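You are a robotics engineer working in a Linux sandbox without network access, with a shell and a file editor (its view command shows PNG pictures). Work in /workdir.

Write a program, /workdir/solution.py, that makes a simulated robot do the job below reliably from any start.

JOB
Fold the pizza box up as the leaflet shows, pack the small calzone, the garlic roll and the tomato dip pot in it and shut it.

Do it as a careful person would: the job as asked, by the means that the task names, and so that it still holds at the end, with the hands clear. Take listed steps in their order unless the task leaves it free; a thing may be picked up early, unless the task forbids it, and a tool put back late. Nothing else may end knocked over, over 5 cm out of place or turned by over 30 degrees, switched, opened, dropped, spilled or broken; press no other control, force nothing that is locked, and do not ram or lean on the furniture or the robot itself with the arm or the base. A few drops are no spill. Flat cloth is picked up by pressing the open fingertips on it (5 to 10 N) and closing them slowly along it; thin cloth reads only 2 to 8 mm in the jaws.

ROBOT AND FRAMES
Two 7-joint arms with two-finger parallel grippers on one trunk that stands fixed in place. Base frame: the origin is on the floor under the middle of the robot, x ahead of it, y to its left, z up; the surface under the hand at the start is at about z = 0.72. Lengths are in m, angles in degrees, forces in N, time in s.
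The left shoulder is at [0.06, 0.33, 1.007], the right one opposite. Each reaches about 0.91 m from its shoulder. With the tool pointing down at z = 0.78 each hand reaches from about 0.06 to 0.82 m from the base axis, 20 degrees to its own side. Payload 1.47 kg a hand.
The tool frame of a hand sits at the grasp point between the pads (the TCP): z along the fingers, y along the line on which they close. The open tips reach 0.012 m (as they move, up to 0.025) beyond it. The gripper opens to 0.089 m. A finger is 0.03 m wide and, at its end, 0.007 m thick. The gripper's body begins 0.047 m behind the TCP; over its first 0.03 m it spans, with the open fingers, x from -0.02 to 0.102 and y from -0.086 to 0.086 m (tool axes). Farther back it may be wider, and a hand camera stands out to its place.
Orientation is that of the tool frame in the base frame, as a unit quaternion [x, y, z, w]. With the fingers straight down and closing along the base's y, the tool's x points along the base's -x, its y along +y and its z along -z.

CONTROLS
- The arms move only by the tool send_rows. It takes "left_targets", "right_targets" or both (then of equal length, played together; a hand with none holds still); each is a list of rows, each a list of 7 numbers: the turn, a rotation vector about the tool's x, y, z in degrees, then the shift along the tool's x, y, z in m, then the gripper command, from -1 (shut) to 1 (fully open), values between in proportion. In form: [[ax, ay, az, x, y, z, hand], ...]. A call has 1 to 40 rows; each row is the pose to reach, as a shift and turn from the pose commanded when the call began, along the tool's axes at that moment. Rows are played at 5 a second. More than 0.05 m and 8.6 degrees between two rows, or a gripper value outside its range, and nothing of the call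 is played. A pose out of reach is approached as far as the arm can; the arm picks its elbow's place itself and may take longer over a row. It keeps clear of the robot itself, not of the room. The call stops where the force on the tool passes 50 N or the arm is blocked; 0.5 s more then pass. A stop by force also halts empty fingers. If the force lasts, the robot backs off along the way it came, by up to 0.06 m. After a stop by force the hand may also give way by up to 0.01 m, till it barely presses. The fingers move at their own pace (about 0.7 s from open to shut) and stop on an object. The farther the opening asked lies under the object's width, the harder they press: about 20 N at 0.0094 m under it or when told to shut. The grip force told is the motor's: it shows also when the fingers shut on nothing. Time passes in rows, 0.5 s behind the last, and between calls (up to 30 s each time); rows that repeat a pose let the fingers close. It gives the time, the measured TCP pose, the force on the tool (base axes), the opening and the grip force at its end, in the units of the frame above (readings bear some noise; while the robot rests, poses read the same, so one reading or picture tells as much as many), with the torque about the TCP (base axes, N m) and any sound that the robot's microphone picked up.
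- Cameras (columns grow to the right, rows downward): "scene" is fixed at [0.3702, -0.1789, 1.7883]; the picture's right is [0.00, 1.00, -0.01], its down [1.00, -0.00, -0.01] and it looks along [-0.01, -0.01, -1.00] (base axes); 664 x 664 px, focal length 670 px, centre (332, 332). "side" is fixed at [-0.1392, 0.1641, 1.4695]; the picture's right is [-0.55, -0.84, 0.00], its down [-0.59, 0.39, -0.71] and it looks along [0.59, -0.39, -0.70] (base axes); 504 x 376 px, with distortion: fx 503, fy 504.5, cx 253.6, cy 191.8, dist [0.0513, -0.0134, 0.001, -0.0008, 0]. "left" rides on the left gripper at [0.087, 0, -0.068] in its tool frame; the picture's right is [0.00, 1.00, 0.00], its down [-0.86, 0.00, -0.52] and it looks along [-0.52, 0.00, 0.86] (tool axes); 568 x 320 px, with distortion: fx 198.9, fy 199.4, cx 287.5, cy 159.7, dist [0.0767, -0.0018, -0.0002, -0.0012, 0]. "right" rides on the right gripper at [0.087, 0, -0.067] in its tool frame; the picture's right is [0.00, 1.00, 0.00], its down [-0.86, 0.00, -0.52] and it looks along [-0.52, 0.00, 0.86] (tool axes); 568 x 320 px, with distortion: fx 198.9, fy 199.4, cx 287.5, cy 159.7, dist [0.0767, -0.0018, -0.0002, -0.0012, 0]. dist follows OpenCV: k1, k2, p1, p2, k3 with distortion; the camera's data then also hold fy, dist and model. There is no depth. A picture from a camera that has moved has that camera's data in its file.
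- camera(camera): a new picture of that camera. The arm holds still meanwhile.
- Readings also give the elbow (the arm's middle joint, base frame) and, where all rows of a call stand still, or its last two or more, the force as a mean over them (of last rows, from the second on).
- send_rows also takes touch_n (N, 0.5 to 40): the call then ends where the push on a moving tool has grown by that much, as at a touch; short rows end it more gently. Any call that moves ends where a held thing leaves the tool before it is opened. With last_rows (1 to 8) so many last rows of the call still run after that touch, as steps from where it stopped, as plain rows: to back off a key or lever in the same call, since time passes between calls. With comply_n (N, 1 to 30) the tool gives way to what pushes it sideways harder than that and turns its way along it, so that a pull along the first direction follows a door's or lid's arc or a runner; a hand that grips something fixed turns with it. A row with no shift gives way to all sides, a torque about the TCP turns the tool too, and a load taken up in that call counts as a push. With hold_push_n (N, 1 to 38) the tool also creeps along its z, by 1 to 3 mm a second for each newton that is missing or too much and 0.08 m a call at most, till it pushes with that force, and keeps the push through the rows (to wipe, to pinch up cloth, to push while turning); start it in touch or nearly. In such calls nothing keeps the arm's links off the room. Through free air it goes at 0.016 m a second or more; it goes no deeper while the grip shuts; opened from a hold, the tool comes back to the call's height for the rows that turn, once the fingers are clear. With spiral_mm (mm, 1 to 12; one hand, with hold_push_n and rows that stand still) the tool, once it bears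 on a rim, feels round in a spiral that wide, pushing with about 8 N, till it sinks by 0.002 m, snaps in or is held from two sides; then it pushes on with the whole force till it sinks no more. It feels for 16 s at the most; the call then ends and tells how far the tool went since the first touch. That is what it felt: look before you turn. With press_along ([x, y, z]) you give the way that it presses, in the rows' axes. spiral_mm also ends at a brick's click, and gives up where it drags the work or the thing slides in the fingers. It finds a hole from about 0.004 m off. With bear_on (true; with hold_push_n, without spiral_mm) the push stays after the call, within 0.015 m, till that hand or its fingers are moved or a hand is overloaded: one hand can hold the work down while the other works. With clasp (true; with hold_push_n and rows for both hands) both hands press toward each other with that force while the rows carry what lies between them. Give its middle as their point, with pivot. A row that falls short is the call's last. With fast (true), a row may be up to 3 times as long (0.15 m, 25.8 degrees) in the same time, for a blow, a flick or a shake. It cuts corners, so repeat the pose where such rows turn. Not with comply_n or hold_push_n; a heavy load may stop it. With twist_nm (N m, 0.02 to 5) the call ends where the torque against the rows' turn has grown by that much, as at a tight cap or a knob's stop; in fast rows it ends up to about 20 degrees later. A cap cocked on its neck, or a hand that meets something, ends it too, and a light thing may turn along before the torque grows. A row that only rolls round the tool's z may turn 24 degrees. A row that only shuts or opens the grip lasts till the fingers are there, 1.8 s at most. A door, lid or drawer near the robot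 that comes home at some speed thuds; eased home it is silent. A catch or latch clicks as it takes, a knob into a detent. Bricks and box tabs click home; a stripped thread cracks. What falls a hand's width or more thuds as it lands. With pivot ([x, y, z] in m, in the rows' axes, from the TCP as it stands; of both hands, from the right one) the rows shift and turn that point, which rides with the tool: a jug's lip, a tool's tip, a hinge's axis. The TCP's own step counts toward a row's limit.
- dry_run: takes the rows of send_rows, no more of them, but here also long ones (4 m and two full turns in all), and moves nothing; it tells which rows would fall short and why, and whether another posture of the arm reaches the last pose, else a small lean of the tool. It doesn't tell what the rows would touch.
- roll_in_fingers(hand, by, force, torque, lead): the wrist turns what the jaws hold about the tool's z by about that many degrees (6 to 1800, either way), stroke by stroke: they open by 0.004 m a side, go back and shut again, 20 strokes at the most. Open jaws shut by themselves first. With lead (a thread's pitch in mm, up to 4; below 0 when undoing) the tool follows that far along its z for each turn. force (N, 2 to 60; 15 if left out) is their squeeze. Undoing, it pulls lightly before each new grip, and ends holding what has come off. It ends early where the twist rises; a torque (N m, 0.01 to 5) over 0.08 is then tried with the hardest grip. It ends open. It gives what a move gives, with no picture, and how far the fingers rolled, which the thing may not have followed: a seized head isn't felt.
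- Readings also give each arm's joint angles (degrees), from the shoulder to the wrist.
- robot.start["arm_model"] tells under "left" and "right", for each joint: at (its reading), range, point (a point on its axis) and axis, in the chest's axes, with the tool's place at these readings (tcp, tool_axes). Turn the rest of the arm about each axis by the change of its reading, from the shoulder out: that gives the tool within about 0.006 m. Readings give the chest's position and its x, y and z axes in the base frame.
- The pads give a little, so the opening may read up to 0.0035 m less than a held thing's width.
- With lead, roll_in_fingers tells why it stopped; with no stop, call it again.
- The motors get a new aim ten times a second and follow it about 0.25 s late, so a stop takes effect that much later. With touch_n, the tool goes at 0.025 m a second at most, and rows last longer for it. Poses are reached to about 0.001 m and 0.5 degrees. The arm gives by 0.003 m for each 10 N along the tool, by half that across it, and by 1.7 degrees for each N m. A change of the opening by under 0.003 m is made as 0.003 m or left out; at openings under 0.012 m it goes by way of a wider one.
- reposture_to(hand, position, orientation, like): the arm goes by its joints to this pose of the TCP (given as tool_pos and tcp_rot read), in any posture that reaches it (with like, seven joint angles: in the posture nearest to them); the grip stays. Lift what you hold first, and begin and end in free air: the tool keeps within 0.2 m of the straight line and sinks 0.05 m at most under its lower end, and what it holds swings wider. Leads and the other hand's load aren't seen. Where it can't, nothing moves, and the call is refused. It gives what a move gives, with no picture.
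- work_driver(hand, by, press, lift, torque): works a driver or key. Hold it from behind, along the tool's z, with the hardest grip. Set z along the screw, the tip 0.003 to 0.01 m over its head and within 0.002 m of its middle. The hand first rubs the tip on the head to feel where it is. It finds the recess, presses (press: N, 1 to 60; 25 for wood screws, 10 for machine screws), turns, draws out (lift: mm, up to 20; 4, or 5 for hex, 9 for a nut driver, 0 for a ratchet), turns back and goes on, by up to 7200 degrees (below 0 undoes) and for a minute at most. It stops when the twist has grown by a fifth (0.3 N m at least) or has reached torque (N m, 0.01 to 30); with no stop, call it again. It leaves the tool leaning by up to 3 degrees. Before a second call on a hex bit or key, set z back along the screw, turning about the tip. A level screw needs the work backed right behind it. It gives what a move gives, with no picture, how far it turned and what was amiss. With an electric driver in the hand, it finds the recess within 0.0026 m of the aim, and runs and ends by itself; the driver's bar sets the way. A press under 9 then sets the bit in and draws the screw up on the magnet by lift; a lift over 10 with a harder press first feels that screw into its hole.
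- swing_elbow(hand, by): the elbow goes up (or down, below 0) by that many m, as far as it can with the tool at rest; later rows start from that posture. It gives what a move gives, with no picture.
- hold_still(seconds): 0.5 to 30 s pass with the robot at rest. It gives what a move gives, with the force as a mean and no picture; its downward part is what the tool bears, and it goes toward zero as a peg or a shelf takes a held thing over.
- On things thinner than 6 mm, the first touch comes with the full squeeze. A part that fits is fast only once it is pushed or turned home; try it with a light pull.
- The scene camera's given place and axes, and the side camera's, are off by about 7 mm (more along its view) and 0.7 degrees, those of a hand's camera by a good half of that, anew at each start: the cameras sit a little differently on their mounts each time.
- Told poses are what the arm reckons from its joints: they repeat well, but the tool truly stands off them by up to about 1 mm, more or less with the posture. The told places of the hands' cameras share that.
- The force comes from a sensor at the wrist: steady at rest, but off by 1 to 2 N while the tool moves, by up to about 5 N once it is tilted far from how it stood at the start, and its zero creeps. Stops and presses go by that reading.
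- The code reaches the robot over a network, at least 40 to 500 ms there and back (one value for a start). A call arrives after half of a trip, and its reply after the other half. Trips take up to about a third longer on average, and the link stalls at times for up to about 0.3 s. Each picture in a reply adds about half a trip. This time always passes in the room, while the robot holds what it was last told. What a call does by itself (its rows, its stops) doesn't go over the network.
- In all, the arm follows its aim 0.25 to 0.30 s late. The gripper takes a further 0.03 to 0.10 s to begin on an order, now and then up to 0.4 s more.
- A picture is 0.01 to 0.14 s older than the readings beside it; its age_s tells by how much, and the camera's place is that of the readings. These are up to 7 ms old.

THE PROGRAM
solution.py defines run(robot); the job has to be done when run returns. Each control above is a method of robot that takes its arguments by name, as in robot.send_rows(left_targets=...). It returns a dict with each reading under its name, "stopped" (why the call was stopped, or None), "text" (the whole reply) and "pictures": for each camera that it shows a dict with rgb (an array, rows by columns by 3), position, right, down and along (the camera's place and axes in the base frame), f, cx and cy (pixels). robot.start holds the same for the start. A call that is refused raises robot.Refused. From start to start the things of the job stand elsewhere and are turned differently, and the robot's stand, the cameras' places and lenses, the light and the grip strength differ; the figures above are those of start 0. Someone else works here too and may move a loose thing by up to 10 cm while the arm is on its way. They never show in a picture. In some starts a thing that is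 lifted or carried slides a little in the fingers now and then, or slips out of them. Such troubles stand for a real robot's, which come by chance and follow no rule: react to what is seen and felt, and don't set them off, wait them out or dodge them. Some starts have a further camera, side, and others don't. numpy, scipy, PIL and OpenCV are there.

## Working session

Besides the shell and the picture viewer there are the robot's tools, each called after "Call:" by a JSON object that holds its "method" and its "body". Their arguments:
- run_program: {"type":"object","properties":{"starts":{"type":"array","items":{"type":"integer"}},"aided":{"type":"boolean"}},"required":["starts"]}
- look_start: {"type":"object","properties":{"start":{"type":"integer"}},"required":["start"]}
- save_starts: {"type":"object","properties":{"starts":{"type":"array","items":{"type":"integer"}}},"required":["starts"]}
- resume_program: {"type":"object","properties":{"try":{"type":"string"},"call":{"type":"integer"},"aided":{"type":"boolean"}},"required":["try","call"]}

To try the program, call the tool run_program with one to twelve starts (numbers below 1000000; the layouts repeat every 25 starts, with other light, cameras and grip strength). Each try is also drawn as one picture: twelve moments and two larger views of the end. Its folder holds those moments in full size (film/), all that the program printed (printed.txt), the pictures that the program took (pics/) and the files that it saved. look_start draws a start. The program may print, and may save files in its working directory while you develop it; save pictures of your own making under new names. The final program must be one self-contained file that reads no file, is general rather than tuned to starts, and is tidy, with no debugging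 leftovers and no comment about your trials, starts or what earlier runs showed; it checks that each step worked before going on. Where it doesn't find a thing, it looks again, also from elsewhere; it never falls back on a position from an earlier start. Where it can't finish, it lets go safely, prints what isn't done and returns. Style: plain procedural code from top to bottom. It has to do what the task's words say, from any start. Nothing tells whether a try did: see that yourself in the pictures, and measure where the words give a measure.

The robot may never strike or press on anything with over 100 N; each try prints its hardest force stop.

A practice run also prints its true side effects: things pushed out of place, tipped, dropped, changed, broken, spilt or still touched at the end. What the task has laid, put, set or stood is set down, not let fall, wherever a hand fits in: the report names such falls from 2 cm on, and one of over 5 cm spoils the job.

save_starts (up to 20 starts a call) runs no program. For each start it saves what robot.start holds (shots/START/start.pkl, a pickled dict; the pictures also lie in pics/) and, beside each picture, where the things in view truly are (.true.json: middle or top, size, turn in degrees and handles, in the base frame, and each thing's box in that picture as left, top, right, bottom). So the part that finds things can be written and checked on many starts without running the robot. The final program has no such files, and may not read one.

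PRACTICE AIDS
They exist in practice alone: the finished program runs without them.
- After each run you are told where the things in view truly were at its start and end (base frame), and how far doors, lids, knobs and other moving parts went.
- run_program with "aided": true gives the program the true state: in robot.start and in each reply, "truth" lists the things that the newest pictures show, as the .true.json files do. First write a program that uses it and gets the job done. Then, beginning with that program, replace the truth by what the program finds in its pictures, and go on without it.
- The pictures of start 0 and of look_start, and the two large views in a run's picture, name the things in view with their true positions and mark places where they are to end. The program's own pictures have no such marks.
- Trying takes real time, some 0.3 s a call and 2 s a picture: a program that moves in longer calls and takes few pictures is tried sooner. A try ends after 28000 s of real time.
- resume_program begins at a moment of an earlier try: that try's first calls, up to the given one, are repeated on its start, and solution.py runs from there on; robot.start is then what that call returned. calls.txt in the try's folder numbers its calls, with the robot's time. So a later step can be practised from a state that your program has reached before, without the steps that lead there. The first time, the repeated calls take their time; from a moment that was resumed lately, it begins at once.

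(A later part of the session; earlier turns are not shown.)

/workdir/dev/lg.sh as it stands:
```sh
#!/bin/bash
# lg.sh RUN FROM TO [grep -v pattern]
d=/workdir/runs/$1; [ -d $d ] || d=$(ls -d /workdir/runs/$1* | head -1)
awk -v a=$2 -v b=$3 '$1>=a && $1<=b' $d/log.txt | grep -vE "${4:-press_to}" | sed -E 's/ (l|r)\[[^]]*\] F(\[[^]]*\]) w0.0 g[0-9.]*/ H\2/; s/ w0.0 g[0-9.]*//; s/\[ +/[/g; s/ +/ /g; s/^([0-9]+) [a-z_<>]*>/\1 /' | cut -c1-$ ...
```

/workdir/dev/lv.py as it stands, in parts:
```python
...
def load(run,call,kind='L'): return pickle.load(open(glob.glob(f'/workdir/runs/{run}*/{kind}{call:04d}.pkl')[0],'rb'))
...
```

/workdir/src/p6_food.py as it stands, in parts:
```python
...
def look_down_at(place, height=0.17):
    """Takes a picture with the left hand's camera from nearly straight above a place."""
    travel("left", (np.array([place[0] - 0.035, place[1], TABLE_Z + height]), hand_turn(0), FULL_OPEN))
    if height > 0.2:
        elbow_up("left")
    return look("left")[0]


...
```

Call:
{"method": "run_program", "body": {"starts": [8007,8113,8221,8311,8419], "aided": false}}

```text
start 8007: the program ran to its end; ended at 1449 s after 792 calls; force stops 0; side effects: none; picture: runs/080_start8007/film.png
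truly, at the start (base frame, m): pizza box middle [0.402, -0.208, 0.721], turned 163.0 degrees; small calzone middle [0.318, 0.11, 0.748], turned 106.0 degrees; pizza box inside top [0.402, -0.21, 0.723], turned 163.0 degrees; garlic roll middle [0.434, 0.142, 0.748], turned -74.0 degrees; tomato dip pot middle [0.513, 0.165, 0.748], turned 106.0 degrees; box leaflet middle [0.714, -0.199, 0.853], turned -81.0 degrees; serving board middle [0.4, 0.133, 0.726], turned 106.0 degrees; pizza box left side middle [0.523, -0.245, 0.721], turned to 0.0 degrees (shut 90.0, open 0.0); pizza box left back ear middle [0.485, -0.369, 0.721], turned to 0.0 degrees (shut 90.0, open 0.0); pizza box inner wall middle [0.456, -0.031, 0.721], turned to 0.0 degrees (shut 90.0, open 0.0); pizza box wall top middle [0.448, -0.057, 0.721], turned to 0.0 degrees (shut 90.0, open 0.0); pizza box left front ear middle [0.561, -0.118, 0.721], turned to -0.0 degrees (shut 90.0, open 0.0); pizza box front wall middle [0.44, -0.083, 0.721], turned to -0.0 degrees (shut 90.0, open 0.0); pizza box right front ear middle [0.32, -0.045, 0.721], turned to -0.0 degrees (shut 90.0, open 0.0); pizza box back wall middle [0.365, -0.333, 0.721], turned to -0.0 degrees (shut 90.0, open 0.0); pizza box left lid wing middle [0.439, -0.49, 0.721], turned to 0.0 degrees (shut 90.0, open 0.0)
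truly, at the end (base frame, m): pizza box middle [0.437, -0.077, 0.721], turned 180.0 degrees; small calzone middle [0.434, -0.12, 0.739], turned 89.0 degrees; pizza box inside top [0.437, -0.079, 0.723], turned 180.0 degrees; garlic roll middle [0.399, -0.038, 0.739], turned -30.0 degrees; tomato dip pot middle [0.477, -0.037, 0.739], turned 61.0 degrees; pizza box wall top middle [0.437, 0.026, 0.77], turned to 88.2 degrees (shut 90.0, open 0.0); pizza box front wall middle [0.437, 0.03, 0.746], turned to 89.4 degrees (shut 90.0, open 0.0); pizza box left front ear middle [0.51, 0.026, 0.746], turned to 89.6 degrees (shut 90.0, open 0.0); serving board middle [0.4, 0.133, 0.726], turned 106.0 degrees; pizza box lid flap middle [0.437, 0.018, 0.75], turned to 87.1 degrees (shut 90.0, open 0.0); pizza box inner wall middle [0.437, 0.022, 0.746], turned to 90.9 degrees (shut 90.0, open 0.0); pizza box right front ear middle [0.365, 0.026, 0.746], turned to 89.6 degrees (shut 90.0, open 0.0); pizza box lid middle [0.437, -0.084, 0.77], turned to 92.5 degrees (shut 90.0, open 0.0); pizza box left lid wing middle [0.532, -0.081, 0.751], turned to 96.0 degrees (shut 90.0, open 0.0); pizza box left side middle [0.539, -0.077, 0.746], turned to 89.8 degrees (shut 90.0, open 0.0); pizza box right lid wing middle [0.343, -0.081, 0.751], turned to 98.8 degrees (shut 90.0, open 0.0)
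truly, parts that move: pizza box left side turns from 90 (shut) to 0 (open) degrees: 0 at the start, 0 to 156.9 on the way, 89.8 at the end; pizza box left back ear turns from 90 (shut) to 0 (open) degrees: 0 at the start, -65.7 to 150.3 on the way, 89.4 at the end; pizza box inner wall turns from 90 (shut) to 0 (open) degrees: 0 at the start, 0 to 108.5 on the way, 90.9 at the end; pizza box wall top turns from 90 (shut) to 0 (open) degrees: 0 at the start, 0 to 98.2 on the way, 88.2 at the end; pizza box left front ear turns from 90 (shut) to 0 (open) degrees: -0 at the start, -65.7 to 149.7 on the way, 89.6 at the end; pizza box front wall turns from 90 (shut) to 0 (open) degrees: -0 at the start, -0 to 90.6 on the way, 89.4 at the end; pizza box right front ear turns from 90 (shut) to 0 (open) degrees: -0 at the start, -72.9 to 147 on the way, 89.6 at the end; pizza box back wall turns from 90 (shut) to 0 (open) degrees: -0 at the start, -0.1 to 90.5 on the way, 87.4 at the end
The box is folded, packed and shut.

start 8113: the program ran to its end; ended at 1221 s after 741 calls; force stops 0; side effects: none; picture: runs/080_start8113/film.png
truly, at the start (base frame, m): pizza box middle [0.508, -0.178, 0.721], turned -169.0 degrees; small calzone middle [0.432, 0.173, 0.748], turned 62.0 degrees; pizza box inside top [0.508, -0.18, 0.723], turned -169.0 degrees; garlic roll middle [0.538, 0.116, 0.748], turned -118.0 degrees; tomato dip pot middle [0.61, 0.078, 0.748], turned 62.0 degrees; serving board middle [0.507, 0.133, 0.726], turned 62.0 degrees; folded red t-shirt middle [0.479, 0.392, 0.751], turned -89.0 degrees; pizza box inner wall middle [0.473, 0.004, 0.721], turned to 0.0 degrees (shut 90.0, open 0.0); folded red t-shirt middle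 [0.488, 0.397, 0.73], turned -91.0 degrees; pizza box wall top middle [0.478, -0.023, 0.721], turned to 0.0 degrees (shut 90.0, open 0.0); pizza box left front ear middle [0.606, -0.024, 0.721], turned to -0.0 degrees (shut 90.0, open 0.0); pizza box front wall middle [0.483, -0.05, 0.721], turned to -0.0 degrees (shut 90.0, open 0.0); pizza box right side middle [0.385, -0.202, 0.721], turned to 0.0 degrees (shut 90.0, open 0.0); pizza box right back ear middle [0.409, -0.33, 0.721], turned to 0.0 degrees (shut 90.0, open 0.0); pizza box back wall middle [0.533, -0.306, 0.721], turned to -0.0 degrees (shut 90.0, open 0.0); pizza box right front ear middle [0.36, -0.072, 0.721], turned to -0.0 degrees (shut 90.0, open 0.0)
truly, at the end (base frame, m): pizza box middle [0.438, -0.098, 0.721], turned -180.0 degrees; small calzone middle [0.439, -0.141, 0.739], turned 90.0 degrees; pizza box inside top [0.438, -0.1, 0.723], turned -180.0 degrees; garlic roll middle [0.4, -0.056, 0.739], turned -72.0 degrees; tomato dip pot middle [0.478, -0.056, 0.739], turned 17.0 degrees; pizza box wall top middle [0.438, 0.005, 0.77], turned to 87.5 degrees (shut 90.0, open 0.0); serving board middle [0.507, 0.133, 0.726], turned 62.0 degrees; pizza box front wall middle [0.438, 0.009, 0.746], turned to 89.4 degrees (shut 90.0, open 0.0); pizza box left front ear middle [0.51, 0.006, 0.746], turned to 89.6 degrees (shut 90.0, open 0.0); pizza box inner wall middle [0.438, 0.002, 0.746], turned to 91.7 degrees (shut 90.0, open 0.0); pizza box lid flap middle [0.438, -0.003, 0.749], turned to 86.8 degrees (shut 90.0, open 0.0); pizza box right front ear middle [0.366, 0.005, 0.746], turned to 89.6 degrees (shut 90.0, open 0.0); pizza box lid middle [0.438, -0.105, 0.769], turned to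 92.8 degrees (shut 90.0, open 0.0); pizza box left lid wing middle [0.534, -0.102, 0.75], turned to 94.5 degrees (shut 90.0, open 0.0); pizza box left side middle [0.54, -0.098, 0.746], turned to 89.9 degrees (shut 90.0, open 0.0); pizza box right lid wing middle [0.344, -0.102, 0.75], turned to 97.3 degrees (shut 90.0, open 0.0)
truly, parts that move: pizza box inner wall turns from 90 (shut) to 0 (open) degrees: 0 at the start, 0 to 109.1 on the way, 91.7 at the end; pizza box wall top turns from 90 (shut) to 0 (open) degrees: 0 at the start, 0 to 98.2 on the way, 87.5 at the end; pizza box left front ear turns from 90 (shut) to 0 (open) degrees: -0 at the start, -68.5 to 149.1 on the way, 89.6 at the end; pizza box front wall turns from 90 (shut) to 0 (open) degrees: -0 at the start, -0 to 90.6 on the way, 89.4 at the end; pizza box right side turns from 90 (shut) to 0 (open) degrees: 0 at the start, 0 to 159.5 on the way, 89.9 at the end; pizza box right back ear turns from 90 (shut) to 0 (open) degrees: 0 at the start, -74.4 to 150.1 on the way, 89.4 at the end; pizza box back wall turns from 90 (shut) to 0 (open) degrees: -0 at the start, -0.1 to 90.5 on the way, 87.4 at the end; pizza box right front ear turns from 90 (shut) to 0 (open) degrees: -0 at the start, -74.4 to 145.9 on the way, 89.6 at the end
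The box is folded, packed and shut.

start 8221: the program ran to its end; ended at 1200 s after 809 calls; force stops 0; side effects: none; picture: runs/080_start8221/film.png
truly, at the start (base frame, m): pizza box middle [0.375, -0.103, 0.721], turned -176.0 degrees; small calzone middle [0.558, 0.151, 0.748], turned -98.0 degrees; pizza box inside top [0.375, -0.105, 0.723], turned -176.0 degrees; garlic roll middle [0.439, 0.169, 0.748], turned 82.0 degrees; tomato dip pot middle [0.358, 0.181, 0.748], turned -98.0 degrees; folded red t-shirt middle [0.38, 0.392, 0.751], turned -89.0 degrees; folded red t-shirt middle [0.388, 0.397, 0.73], turned -91.0 degrees; serving board middle [0.474, 0.164, 0.726], turned -98.0 degrees; pizza box left side middle [0.501, -0.095, 0.721], turned to 0.0 degrees (shut 90.0, open 0.0); pizza box left back ear middle [0.509, -0.225, 0.721], turned to 0.0 degrees (shut 90.0, open 0.0); pizza box back wall middle [0.384, -0.234, 0.721], turned to -0.0 degrees (shut 90.0, open 0.0); pizza box left front ear middle [0.492, 0.037, 0.721], turned to -0.0 degrees (shut 90.0, open 0.0); pizza box front wall middle [0.367, 0.027, 0.721], turned to -0.0 degrees (shut 90.0, open 0.0); pizza box wall top middle [0.365, 0.055, 0.721], turned to 0.0 degrees (shut 90.0, open 0.0); red t-shirt middle [0.591, 0.619, 0.755], its own corners (two of the hem, then the upper outer ends) [[0.567, 0.679, 0.721], [0.614, 0.628, 0.721], [0.581, 0.511, 0.721], [0.552, 0.594, 0.721]], the middle of its top edge [0.569, 0.603, 0.796], 17% lying open; pizza box right side middle [0.25, -0.112, 0.721], turned to 0.0 degrees (shut 90.0, open 0.0)
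truly, at the end (base frame, m): pizza box middle [0.438, -0.083, 0.721], turned 180.0 degrees; small calzone middle [0.436, -0.127, 0.739], turned -91.0 degrees; pizza box inside top [0.438, -0.085, 0.723], turned 180.0 degrees; garlic roll middle [0.478, -0.045, 0.739], turned 36.0 degrees; tomato dip pot middle [0.399, -0.046, 0.739], turned -54.0 degrees; pizza box wall top middle [0.438, 0.02, 0.77], turned to 86.8 degrees (shut 90.0, open 0.0); serving board middle [0.474, 0.164, 0.726], turned -98.0 degrees; pizza box front wall middle [0.438, 0.024, 0.746], turned to 89.4 degrees (shut 90.0, open 0.0); pizza box left front ear middle [0.511, 0.02, 0.746], turned to 89.6 degrees (shut 90.0, open 0.0); pizza box inner wall middle [0.438, 0.016, 0.746], turned to 92.3 degrees (shut 90.0, open 0.0); pizza box lid flap middle [0.438, 0.012, 0.749], turned to 86.8 degrees (shut 90.0, open 0.0); pizza box right front ear middle [0.366, 0.02, 0.746], turned to 89.6 degrees (shut 90.0, open 0.0); pizza box lid middle [0.438, -0.09, 0.769], turned to 92.8 degrees (shut 90.0, open 0.0); pizza box left lid wing middle [0.533, -0.087, 0.75], turned to 95.9 degrees (shut 90.0, open 0.0); pizza box left side middle [0.54, -0.083, 0.746], turned to 89.9 degrees (shut 90.0, open 0.0); pizza box right lid wing middle [0.343, -0.087, 0.75], turned to 96.9 degrees (shut 90.0, open 0.0)
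truly, parts that move: pizza box left side turns from 90 (shut) to 0 (open) degrees: 0 at the start, 0 to 158.3 on the way, 89.9 at the end; pizza box left back ear turns from 90 (shut) to 0 (open) degrees: 0 at the start, -70.5 to 152.9 on the way, 89.4 at the end; pizza box back wall turns from 90 (shut) to 0 (open) degrees: -0 at the start, -0.1 to 90.5 on the way, 87.4 at the end; pizza box left front ear turns from 90 (shut) to 0 (open) degrees: -0 at the start, -70.5 to 149.2 on the way, 89.6 at the end; pizza box front wall turns from 90 (shut) to 0 (open) degrees: -0 at the start, -0 to 90.6 on the way, 89.4 at the end; pizza box wall top turns from 90 (shut) to 0 (open) degrees: 0 at the start, 0 to 98 on the way, 86.8 at the end; pizza box right side turns from 90 (shut) to 0 (open) degrees: 0 at the start, 0 to 158.9 on the way, 89.9 at the end; pizza box left lid wing turns from 90 (shut) to 0 (open) degrees: 0 at the start, 0 to 161.6 on the way, 95.9 at the end
The box is folded, packed and shut.

start 8311: the program ran to its end; ended at 1494 s after 809 calls; force stops 0; side effects: none; picture: runs/080_start8311/film.png
truly, at the start (base frame, m): pizza box middle [0.407, -0.069, 0.721], turned -169.0 degrees; small calzone middle [0.385, 0.292, 0.748], turned 78.0 degrees; pizza box inside top [0.407, -0.07, 0.723], turned -169.0 degrees; garlic roll middle [0.502, 0.266, 0.748], turned -102.0 degrees; tomato dip pot middle [0.582, 0.248, 0.748], turned 78.0 degrees; pizza box left side middle [0.53, -0.044, 0.721], turned to 0.0 degrees (shut 90.0, open 0.0); pizza box left front ear middle [0.504, 0.086, 0.721], turned to -0.0 degrees (shut 90.0, open 0.0); serving board middle [0.468, 0.273, 0.726], turned 78.0 degrees; pizza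 box left back ear middle [0.555, -0.172, 0.721], turned to 0.0 degrees (shut 90.0, open 0.0); folded red t-shirt middle [0.38, 0.542, 0.751], turned -89.0 degrees; box leaflet middle [0.806, -0.065, 0.853], turned -92.0 degrees; pizza box front wall middle [0.381, 0.059, 0.721], turned to -0.0 degrees (shut 90.0, open 0.0); folded red t-shirt middle [0.388, 0.547, 0.73], turned -91.0 degrees; pizza box wall top middle [0.376, 0.086, 0.721], turned to 0.0 degrees (shut 90.0, open 0.0); pizza box back wall middle [0.433, -0.197, 0.721], turned to -0.0 degrees (shut 90.0, open 0.0); pizza box inner wall middle [0.371, 0.113, 0.721], turned to 0.0 degrees (shut 90.0, open 0.0)
truly, at the end (base frame, m): pizza box middle [0.437, 0.084, 0.721], turned 180.0 degrees; small calzone middle [0.438, 0.037, 0.739], turned 89.0 degrees; pizza box inside top [0.437, 0.083, 0.723], turned 180.0 degrees; garlic roll middle [0.4, 0.125, 0.739], turned -57.0 degrees; tomato dip pot middle [0.478, 0.121, 0.739], turned 33.0 degrees; pizza box lid flap middle [0.436, -0.178, 0.924], turned to 57.2 degrees (shut 90.0, open 0.0); pizza box wall top middle [0.438, 0.188, 0.77], turned to 86.4 degrees (shut 90.0, open 0.0); serving board middle [0.468, 0.273, 0.726], turned 78.0 degrees; pizza box front wall middle [0.438, 0.191, 0.746], turned to 89.4 degrees (shut 90.0, open 0.0); pizza box left front ear middle [0.509, 0.187, 0.745], turned to 89.6 degrees (shut 90.0, open 0.0); pizza box inner wall middle [0.438, 0.184, 0.746], turned to 92.7 degrees (shut 90.0, open 0.0); pizza box lid middle [0.437, -0.126, 0.824], turned to 29.4 degrees (shut 90.0, open 0.0); pizza box right front ear middle [0.366, 0.188, 0.745], turned to 89.6 degrees (shut 90.0, open 0.0); pizza box left lid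 wing middle [0.531, -0.113, 0.837], turned to 96.7 degrees (shut 90.0, open 0.0); pizza box right lid wing middle [0.342, -0.112, 0.837], turned to 98.4 degrees (shut 90.0, open 0.0); pizza box left side middle [0.538, 0.084, 0.746], turned to 91.6 degrees (shut 90.0, open 0.0)
truly, parts that move: pizza box left side turns from 90 (shut) to 0 (open) degrees: 0 at the start, 0 to 157.7 on the way, 91.6 at the end; pizza box left front ear turns from 90 (shut) to 0 (open) degrees: -0 at the start, -68.6 to 149.4 on the way, 89.6 at the end; pizza box left back ear turns from 90 (shut) to 0 (open) degrees: 0 at the start, -68.6 to 148.6 on the way, 88.5 at the end; pizza box front wall turns from 90 (shut) to 0 (open) degrees: -0 at the start, -0 to 90.6 on the way, 89.4 at the end; pizza box wall top turns from 90 (shut) to 0 (open) degrees: 0 at the start, 0 to 98.1 on the way, 86.4 at the end; pizza box back wall turns from 90 (shut) to 0 (open) degrees: -0 at the start, -0.1 to 62.2 on the way, 37.7 at the end; pizza box inner wall turns from 90 (shut) to 0 (open) degrees: 0 at the start, 0 to 108.9 on the way, 92.7 at the end; pizza box right side turns from 90 (shut) to 0 (open) degrees: 0 at the start, 0 to 157.6 on the way, 91.5 at the end
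Starting the step again: the lid jams
Starting the step again: the lid jams
Starting the step again: the lid jams
Stopped: the lid does not stay shut. Not done: shut the lid

start 8419: the program ran to its end; ended at 1152 s after 749 calls; force stops 0; side effects: none; picture: runs/080_start8419/film.png
truly, at the start (base frame, m): pizza box middle [0.435, -0.202, 0.721], turned 173.0 degrees; small calzone middle [0.535, 0.168, 0.748], turned -87.0 degrees; pizza box inside top [0.435, -0.204, 0.723], turned 173.0 degrees; garlic roll middle [0.415, 0.161, 0.748], turned 93.0 degrees; tomato dip pot middle [0.333, 0.156, 0.748], turned -87.0 degrees; serving board middle [0.45, 0.163, 0.726], turned -87.0 degrees; folded red t-shirt middle [0.429, 0.442, 0.751], turned -89.0 degrees; folded red t-shirt middle [0.438, 0.447, 0.73], turned -91.0 degrees; pizza box right side middle [0.311, -0.187, 0.721], turned to 0.0 degrees (shut 90.0, open 0.0); pizza box back wall middle [0.42, -0.332, 0.721], turned to 0.0 degrees (shut 90.0, open 0.0); pizza box front wall middle [0.451, -0.072, 0.721], turned to -0.0 degrees (shut 90.0, open 0.0); pizza box left side middle [0.56, -0.217, 0.721], turned to 0.0 degrees (shut 90.0, open 0.0); pizza box right back ear middle [0.295, -0.316, 0.721], turned to 0.0 degrees (shut 90.0, open 0.0); pizza box wall top middle [0.455, -0.045, 0.721], turned to -0.0 degrees (shut 90.0, open 0.0); pizza box right front ear middle [0.327, -0.055, 0.721], turned to -0.0 degrees (shut 90.0, open 0.0); pizza box left back ear middle [0.544, -0.346, 0.721], turned to 0.0 degrees (shut 90.0, open 0.0)
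truly, at the end (base frame, m): pizza box middle [0.437, -0.037, 0.721], turned -179.0 degrees; small calzone middle [0.437, -0.079, 0.739], turned -90.0 degrees; pizza box inside top [0.437, -0.038, 0.723], turned -179.0 degrees; garlic roll middle [0.476, 0.003, 0.739], turned 49.0 degrees; tomato dip pot middle [0.397, 0.002, 0.739], turned -41.0 degrees; pizza box wall top middle [0.436, 0.067, 0.77], turned to 86.9 degrees (shut 90.0, open 0.0); serving board middle [0.45, 0.163, 0.726], turned -87.0 degrees; pizza box front wall middle [0.436, 0.07, 0.746], turned to 89.4 degrees (shut 90.0, open 0.0); pizza box left front ear middle [0.508, 0.068, 0.746], turned to 89.6 degrees (shut 90.0, open 0.0); pizza box lid flap middle [0.436, 0.059, 0.75], turned to 87.1 degrees (shut 90.0, open 0.0); pizza box inner wall middle [0.436, 0.063, 0.746], turned to 92.2 degrees (shut 90.0, open 0.0); pizza box right front ear middle [0.364, 0.066, 0.745], turned to 89.6 degrees (shut 90.0, open 0.0); pizza box lid middle [0.437, -0.044, 0.77], turned to 92.4 degrees (shut 90.0, open 0.0); pizza box left lid wing middle [0.532, -0.039, 0.751], turned to 95.4 degrees (shut 90.0, open 0.0); pizza box left side middle [0.539, -0.035, 0.746], turned to 89.9 degrees (shut 90.0, open 0.0); pizza box right lid wing middle [0.343, -0.041, 0.751], turned to 98.7 degrees (shut 90.0, open 0.0)
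truly, parts that move: pizza box right side turns from 90 (shut) to 0 (open) degrees: 0 at the start, 0 to 159.2 on the way, 90.3 at the end; pizza box back wall turns from 90 (shut) to 0 (open) degrees: 0 at the start, -0.2 to 90.5 on the way, 87.4 at the end; pizza box front wall turns from 90 (shut) to 0 (open) degrees: -0 at the start, -0 to 90.6 on the way, 89.4 at the end; pizza box left side turns from 90 (shut) to 0 (open) degrees: 0 at the start, 0 to 158.3 on the way, 89.9 at the end; pizza box right back ear turns from 90 (shut) to 0 (open) degrees: 0 at the start, -73.2 to 149.1 on the way, 89.4 at the end; pizza box wall top turns from 90 (shut) to 0 (open) degrees: -0 at the start, -0 to 98.3 on the way, 86.9 at the end; pizza box right front ear turns from 90 (shut) to 0 (open) degrees: -0 at the start, -73.3 to 149.3 on the way, 89.6 at the end; pizza box left back ear turns from 90 (shut) to 0 (open) degrees: 0 at the start, -70.5 to 151.2 on the way, 89.4 at the end
The box is folded, packed and shut.
```

View /workdir/runs/080_start8311/film.png

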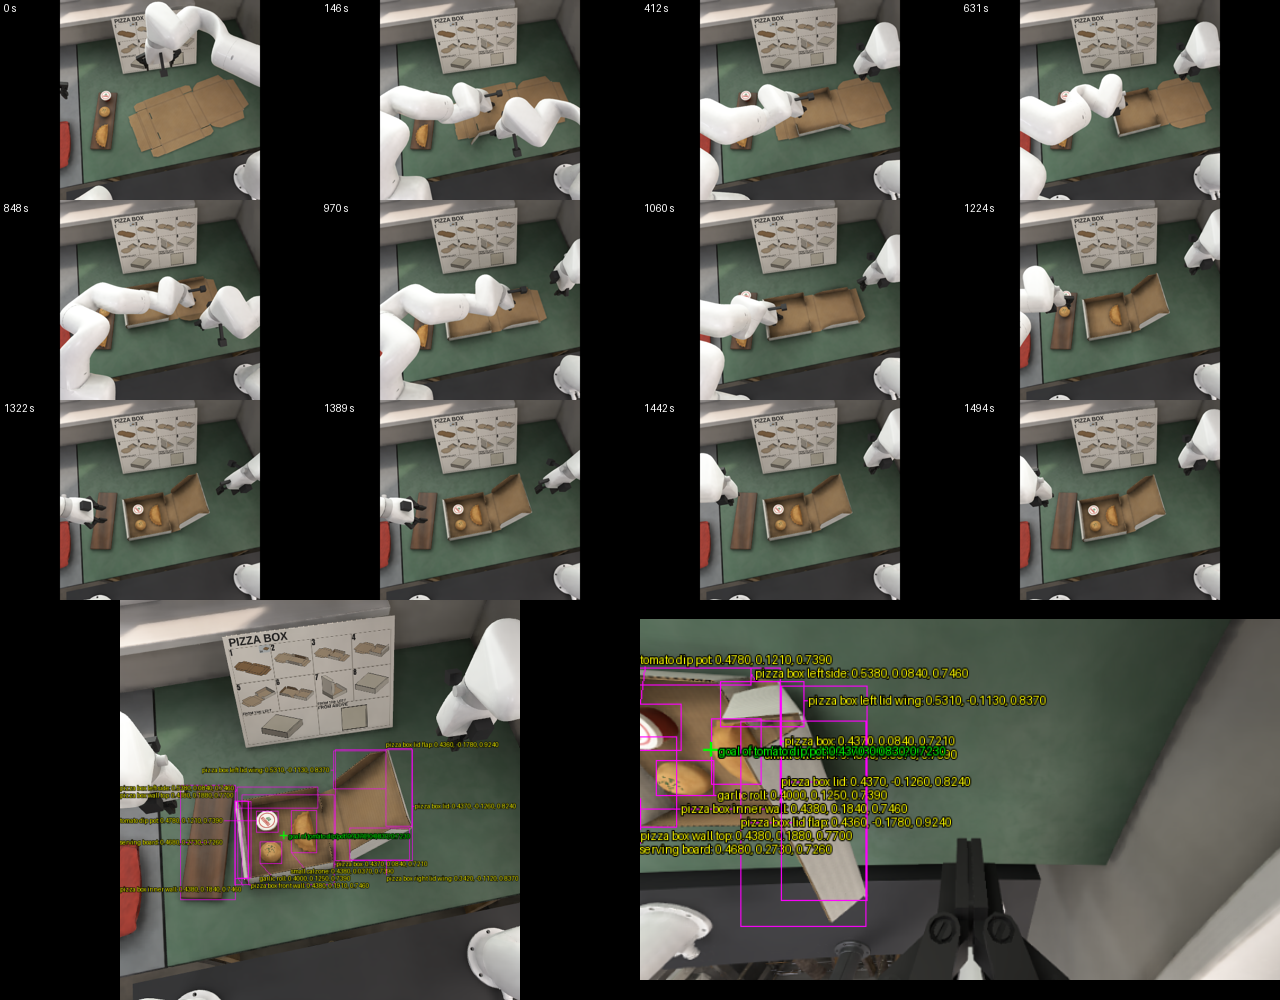

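```bash
cd /workdir; sed -n 585,809p runs/080_start8311/calls.txt | tr '\n' ';' | sed 's/ s send_rows//g; s/ s camera/c/g; s/ s hold_still/h/g'; echo; ls runs/080_start8311/pics | grep png | tail -n 135 | tr '\n' ' ' | sed 's/.png//g; s/_scene/s/g; s/_left/l/g; s/_right/r/g'
```

```text
585 1045.3;586 1045.6c;587 1046.1c;588 1046.6c;589 1048.9;590 1050.4;591 1051.7;592 1053.0;593 1054.3;594 1055.6;595 1056.8;596 1058.1;597 1059.3;598 1059.6c;599 1060.1c;600 1060.7c;601 1062.8;602 1064.2;603 1074.9;604 1078.9;605 1083.8h;606 1087.8;607 1089.3;608 1090.3;609 1094.5;610 1096.4;611 1105.4;612 1108.5;613 1114.2h;614 1119.7;615 1120.8;616 1122.6;617 1124.1;618 1125.1;619 1126.2;620 1130.4;621 1132.3;622 1135.8;623 1136.1c;624 1136.5c;625 1137.0c;626 1143.7;627 1144.0c;628 1146.6;629 1147.0c;630 1149.3;631 1149.6c;632 1151.5;633 1151.8c;634 1153.7;635 1154.0c;636 1156.3;637 1156.6c;638 1158.5;639 1158.8c;640 1161.0;641 1161.3c;642 1163.6;643 1163.9c;644 1164.7c;645 1165.2c;646 1165.7c;647 1171.0;648 1171.4c;649 1176.0;650 1178.1;651 1179.3;652 1180.6;653 1181.9;654 1183.2;655 1184.4;656 1185.7;657 1186.9;658 1191.8;659 1192.1c;660 1192.6c;661 1193.0c;662 1200.3;663 1204.5;664 1207.2;665 1208.8;666 1210.5;667 1210.8c;668 1213.0;669 1213.3c;670 1214.1c;671 1214.6c;672 1215.1c;673 1220.8;674 1221.0c;675 1222.9;676 1223.2c;677 1223.7c;678 1224.2c;679 1224.6c;680 1229.3;681 1229.6c;682 1234.0;683 1235.8;684 1241.9;685 1242.2c;686 1242.7c;687 1243.2c;688 1249.7;689 1253.8;690 1256.2;691 1257.8;692 1260.1;693 1260.4c;694 1262.2;695 1262.6c;696 1263.1c;697 1263.6c;698 1264.1c;699 1269.6;700 1269.9c;701 1271.7;702 1272.1c;703 1272.6c;704 1273.0c;705 1273.5c;706 1278.5;707 1278.9c;708 1283.3;709 1285.3;710 1290.2;711 1290.5c;712 1291.0c;713 1291.4c;714 1298.0;715 1302.0;716 1304.5;717 1306.1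;718 1308.3;719 1308.7c;720 1310.5;721 1310.8c;722 1311.3c;723 1311.8c;724 1312.2c;725 1320.0;726 1322.0;727 1322.4c;728 1322.9c;729 1323.5c;730 1330.8;731 1337.3;732 1342.9;733 1347.4;734 1348.4;735 1349.5;736 1350.6;737 1354.3;738 1357.0;739 1359.4;740 1359.7c;741 1360.2c;742 1360.7c;743 1365.7;744 1366.0c;745 1366.5c;746 1366.9c;747 1369.1;748 1371.4;749 1372.8;750 1374.7;751 1376.4;752 1378.2;753 1379.5;754 1379.8c;755 1380.3c;756 1380.9c;757 1385.9;758 1388.8;759 1389.1c;760 1389.6c;761 1390.0c;762 1394.6;763 1400.8;764 1406.5;765 1410.9;766 1412.0;767 1413.0;768 1414.2;769 1417.9;770 1419.7;771 1422.1;772 1422.4c;773 1422.9c;774 1423.4c;775 1428.0;776 1428.2c;777 1428.8c;778 1429.3c;779 1431.4;780 1433.7;781 1435.1;782 1436.8;783 1438.6;784 1440.4;785 1441.7;786 1442.0c;787 1442.5c;788 1442.9c;789 1447.9;790 1450.2;791 1450.5c;792 1451.0c;793 1451.5c;794 1456.0;795 1463.0;796 1468.5;797 1472.9;798 1474.0;799 1475.0;800 1476.1;801 1479.7;802 1482.4;803 1485.1;804 1485.4c;805 1485.9c;806 1486.4c;807 1490.4;808 1491.6 s swing_elbow;809 1493.7;
413l 414r 423s 424l 425r 428s 429l 430r 438s 439l 440r 464s 465l 466r 475s 476l 477r 485s 486l 487r 513s 514l 515r 523s 524l 525r 534s 535l 536r 539s 540l 541r 549s 550l 551r 562s 563l 564r 573s 574l 575r 583s 584l 585r 609s 610l 611r 620s 621l 622r 632s 633l 634r 658s 659l 660r 662l 664l 666l 668l 670l 672l 674l 676l 678l 679s 680l 681r 683l 694s 695l 696r 702l 704l 705s 706l 707r 709l 711l 712s 713l 714r 716l 720s 721l 722r 728l 730l 731s 732l 733r 735l 737l 738s 739l 740r 742l 746s 747l 748r 754l 756l 757s 758l 759r 762s 763l 764r 775s 776l 777r 779s 780l 781r 789s 790l 791r 794s 795l 796r 807s 808l 809r 811s 812l 813r 821s 822l 823r 826s 827l 828r 839s 840l 841r 
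```

```bash
cd /workdir/runs/080_start8311; python3 - <<'E'
import cv2,numpy as np,json
def ld(n,c):
    im=cv2.imread(f'pics/{n}_{c}.png')
    if c=='scene':
        j=json.load(open(f'pics/{n}_{c}.json')); R=np.array([j['right'],j['down'],j['along']]); p=R@(np.array([.44,-.03,.75])-j['position']); u,v=(p[:2]/p[2]*j['f']+[j['cx'],j['cy']]).astype(int)
        im=cv2.resize(im[max(v-100,0):v+100,max(u-175,0):u+175],(568,320),interpolation=cv2.INTER_CUBIC)
    cv2.putText(im,f'{n}{c}',(3,16),0,.6,(0,255,255),2); return im
rows=[np.hstack([ld(n,'scene'),ld(n+1,'left'),ld(n+2,'right')]) for n in (632,658,762,775)]
cv2.imwrite('/workdir/dev/b.png',np.vstack(rows))
E
cd /workdir; d=$(ls -d runs/072_start1915); n=$(grep -m1 "===== raise_lid" $d/log.txt | cut -d' ' -f1); W=190 dev/lg.sh 072_start1915 $n $((n+48)) "press_to|travel|rise"; for d in runs/06[58]_* runs/072_*; do echo -n "$(basename $d) "; grep -A0 -E "raise_lid>push_back_wall_up" $d/log.txt | sed -n 3p | sed -E 's/.* l\[[^]]*\] F(\[[^]]*\]).*r\*(\[[^]]*\]) F(\[[^]]*\]) w[0-9.]*/\1 \2 \3/; s/ +/ /g' | cut -c1-130; done
```

```text
645 ##### 444 _lid_edges [0.439 0.057 0.039] e[1.3 2. 0.2] el0.16 flap=56 fW=96 nW=99
645 ===== raise_lid
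650 LOCATE [0.438 0.057 -0.022] [0.86] err[1. -1.5 -0.1] 0.5s
651 hold_down l*[0.1 31.6 14.5] F[0.3 -0.2 0.4] 
652 hold_down l*[-0.5 31.9 10.5] F[-0.8 -0.1 2.2] 
663 LOCATE [0.439 0.057 -0.119] [0.87] err[1.5 -1.6 -0.3] flap:59/56 0.5s
664 lift_lid H[0. -0.6 21.2] r*[0.5 -353.3 73. ] F[0.9 -0.6 0.7] w70.0 
665 lift_lid H[0. -0.4 21.3] r*[0.4 -353.6 23.2] F[0.9 -0.3 0. ] w70.0 
666 lift_lid H[0.1 -0.4 21.3] r*[-0. -354.2 17.5] F[0.6 1. 1.6] w4.0 g5.2 flap=98
667 lift_lid H[0.2 -0.7 21. ] r*[-0.2 -245.2 205.5] F[0.7 -0.9 -0.5] w4.0 g5.1 lid=16
668 lift_lid H[0.1 -0.5 21.1] 
669 lift_lid H[0.1 -0.5 21.1] r*[-0.1 -340.6 82.9] F[0.7 -0.4 0.1] w70.0 lid=2 flap=58
670 lift_lid H[0.4 -0.4 20.8] r*[-0.2 -317.5 126.4] F[0.5 -0.6 0.3] w70.0 
673 push_back_wall_up H[0.2 -0.5 21. ] r*[0.8 -403.4 7.9] F[0.6 -0.6 0.7] w50.0 
674 push_back_wall_up H[0.2 -0.4 20.8] r*[0.8 -169.5 122.5] F[0.1 -1.4 1.1] w50.4 g0.4 lid=14
675 push_back_wall_up H[0.2 -0.3 21. ] r*[1.7 -117.4 58.7] F[1.3 -2.7 2.4] w50.0 back=88 lid=9 fbe=89 nbe=89
676 push_back_wall_up H[0.1 -0.2 21.3] 
677 push_back_wall_up H[0.3 -0.4 20.8] r*[-0.1 -334.3 100.6] F[0.9 -0.7 1.1] w50.0 lid=4
679 let_go l*[-0.7 32.3 14.8] F[0.2 -0.4 0.2] 
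684 elbow_up H[0.3 -0.7 0.2] j[32 -8 -24 129 -4 58 10] 
684 ! left hand out of reach, approached as far as the arm can: row 1
687 elbow_up H[0.5 -0.3 0.6] j[25 -12 -22 123 -5 69 5] 
687 ! right hand out of reach, approached as far as the arm can: row 1
690 LOCATE [0.438 0.058 0.184] [0.86] err[0.6 -0.9 0. ] back:36/34 lid:0/3 nbe:86/89 1.5s
690 ##### 645 raise_lid [0.438 0.058 0.184] e[1.5 1.6 0.3] el0.25 back=34 lid=3 nbe=89
690 ===== pack_food
692 elbow_up l[16.7 250.1 268.1] F[0.6 -0.3 0.5] w88.8 j[33 -18 -27 127 -8 69 10] 
692 ! left hand out of reach, approached as far as the arm can: row 1
693 SPOT calzone 0.92 [0.48 0.248 8. ] 0.012 err[1. 3.] z0.028 yaw95.0 tilt0
065_start15 [-0.1 -0.8 20.9] [ 0.5 -117.6 57.8] [ 1. -2.6 -0.6] back=90 lid=5 nbe=90
065_start16 [-1.2 0.2 21.4] [ 0.5 -118.1 56.9] [ 0.8 -4.2 3.6] g0.4 back=90 lid=6 fbe=90 nbe=90
065_start17 [-1.3 2.5 19.8] [ -1.1 -116.1 57.3] [ 1. -2.5 -0.1] back=89 lid=14 fbe=90
065_start18 [-0.1 -0.7 19.2] [ 0.2 -117.4 57.7] [-0.3 -3.9 1.7] back=90 lid=6 fbe=90 nbe=90
065_start19 [-0.9 -0. 21.2] [ 2. -117.3 57.4] [-0.6 -2.7 1.7] back=88 lid=11 fbe=89
065_start20 [-0.3 -0.2 19.6] [ 0.9 -117.7 57.4] [ 1.3 -2.5 1.8] g0.5 back=90 lid=5 fbe=90 nbe=90
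065_start21 [-0.5 -0. 21.4] [ -0. -117.1 57.6] [ 0.1 -1.8 0.4] back=90 lid=5 fbe=90 nbe=90
065_start22 [-0.4 2. 22.1] [ 0.8 -117.1 56.9] [ 1.3 -2.8 0.8] g0.5 back=90 lid=6 fbe=90 nbe=90
065_start23 [-0.7 -1.2 20.3] [ 0.5 -117.7 57.6] [ 0.7 -3.7 -0.5] back=90 lid=5 fbe=90 nbe=90
065_start24 [-0.9 -0.6 22. ] [ 0.9 -117.6 57.6] [ 0.2 -2.8 -1.2] back=90 lid=5 fbe=90 nbe=90
068_start1105 [-1. 0.5 20.1] [ 0.8 -117.6 58. ] [ 2. -4. 0.7] g0.4 back=90 lid=6 fbe=90 nbe=90
068_start1232 [-0.7 0.5 18.8] [ 0.5 -116.6 57.6] [ 1. -1.8 1. ] back=90 lid=13
068_start1387 068_start2158 [-1.3 0.6 21. ] [ -0. -116.9 57.1] [ 1.7 -3.3 0.8] g0.5 back=90 lid=9 fbe=90 nbe=90
068_start600 [-1.4 1.3 20.4] [ 1.6 -117.6 57.5] [ 0.9 -4.1 -0.2] back=90 lid=5 fbe=90
068_start727 [-0.4 0.1 20.8] [ -0.1 -117.2 58.1] [-0.1 -4.3 2.1] back=90 lid=6 fbe=90 nbe=90
068_start853 [-0.6 0.4 20.9] [ 0.2 -117. 57.6] [ 0.9 -2.9 1.4] back=90 lid=5 fbe=90 nbe=90
068_start979 [-3.1 0.3 19.5] [ 1.5 -116.9 57.9] [ 0.7 -3.3 0.3] back=90 lid=5 fbe=90 nbe=90
072_start1387 [ 0.6 0.6 20.8] [ 1.2 -117.1 57.1] [ 1.4 -4. 1.7] back=90 lid=5 nbe=90
072_start1501 [ 0.1 -0.6 18.7] [ 0.6 -116.3 58.4] [ 0.8 -1.5 1.9] back=90 lid=6 fbe=90 nbe=90
072_start1609 [-0.1 -0.8 21.3] [ -0. -117.4 58.3] [-0.3 -2.2 1.3] back=90 lid=4 fbe=90
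072_start1713 [-0.9 -0.3 19.8] [ 0.7 -117.3 57.5] [ 1.4 -3.7 -0.5] g0.5 back=90 lid=5 fbe=90 nbe=90
072_start1814 [ 0.3 0.2 22.3] [ -0.1 -116.9 57.3] [ 0.7 -2.2 2.6] back=85 lid=22
072_start1915 [ 0.2 -0.3 21. ] [ 1.7 -117.4 58.7] [ 1.3 -2.7 2.4] back=88 lid=9 fbe=89 nbe=89
072_start2016 [-1.5 -0. 19. ] [ 0.3 -117.1 57. ] [-0.4 -1.7 1.4] back=89 lid=11 fbe=90 nbe=90
072_start2117 [-2.8 -1.1 19.7] [ -0.2 -116.8 57.2] [ 0. -2.6 0.9] g0.6 back=90 lid=5 fbe=90
```

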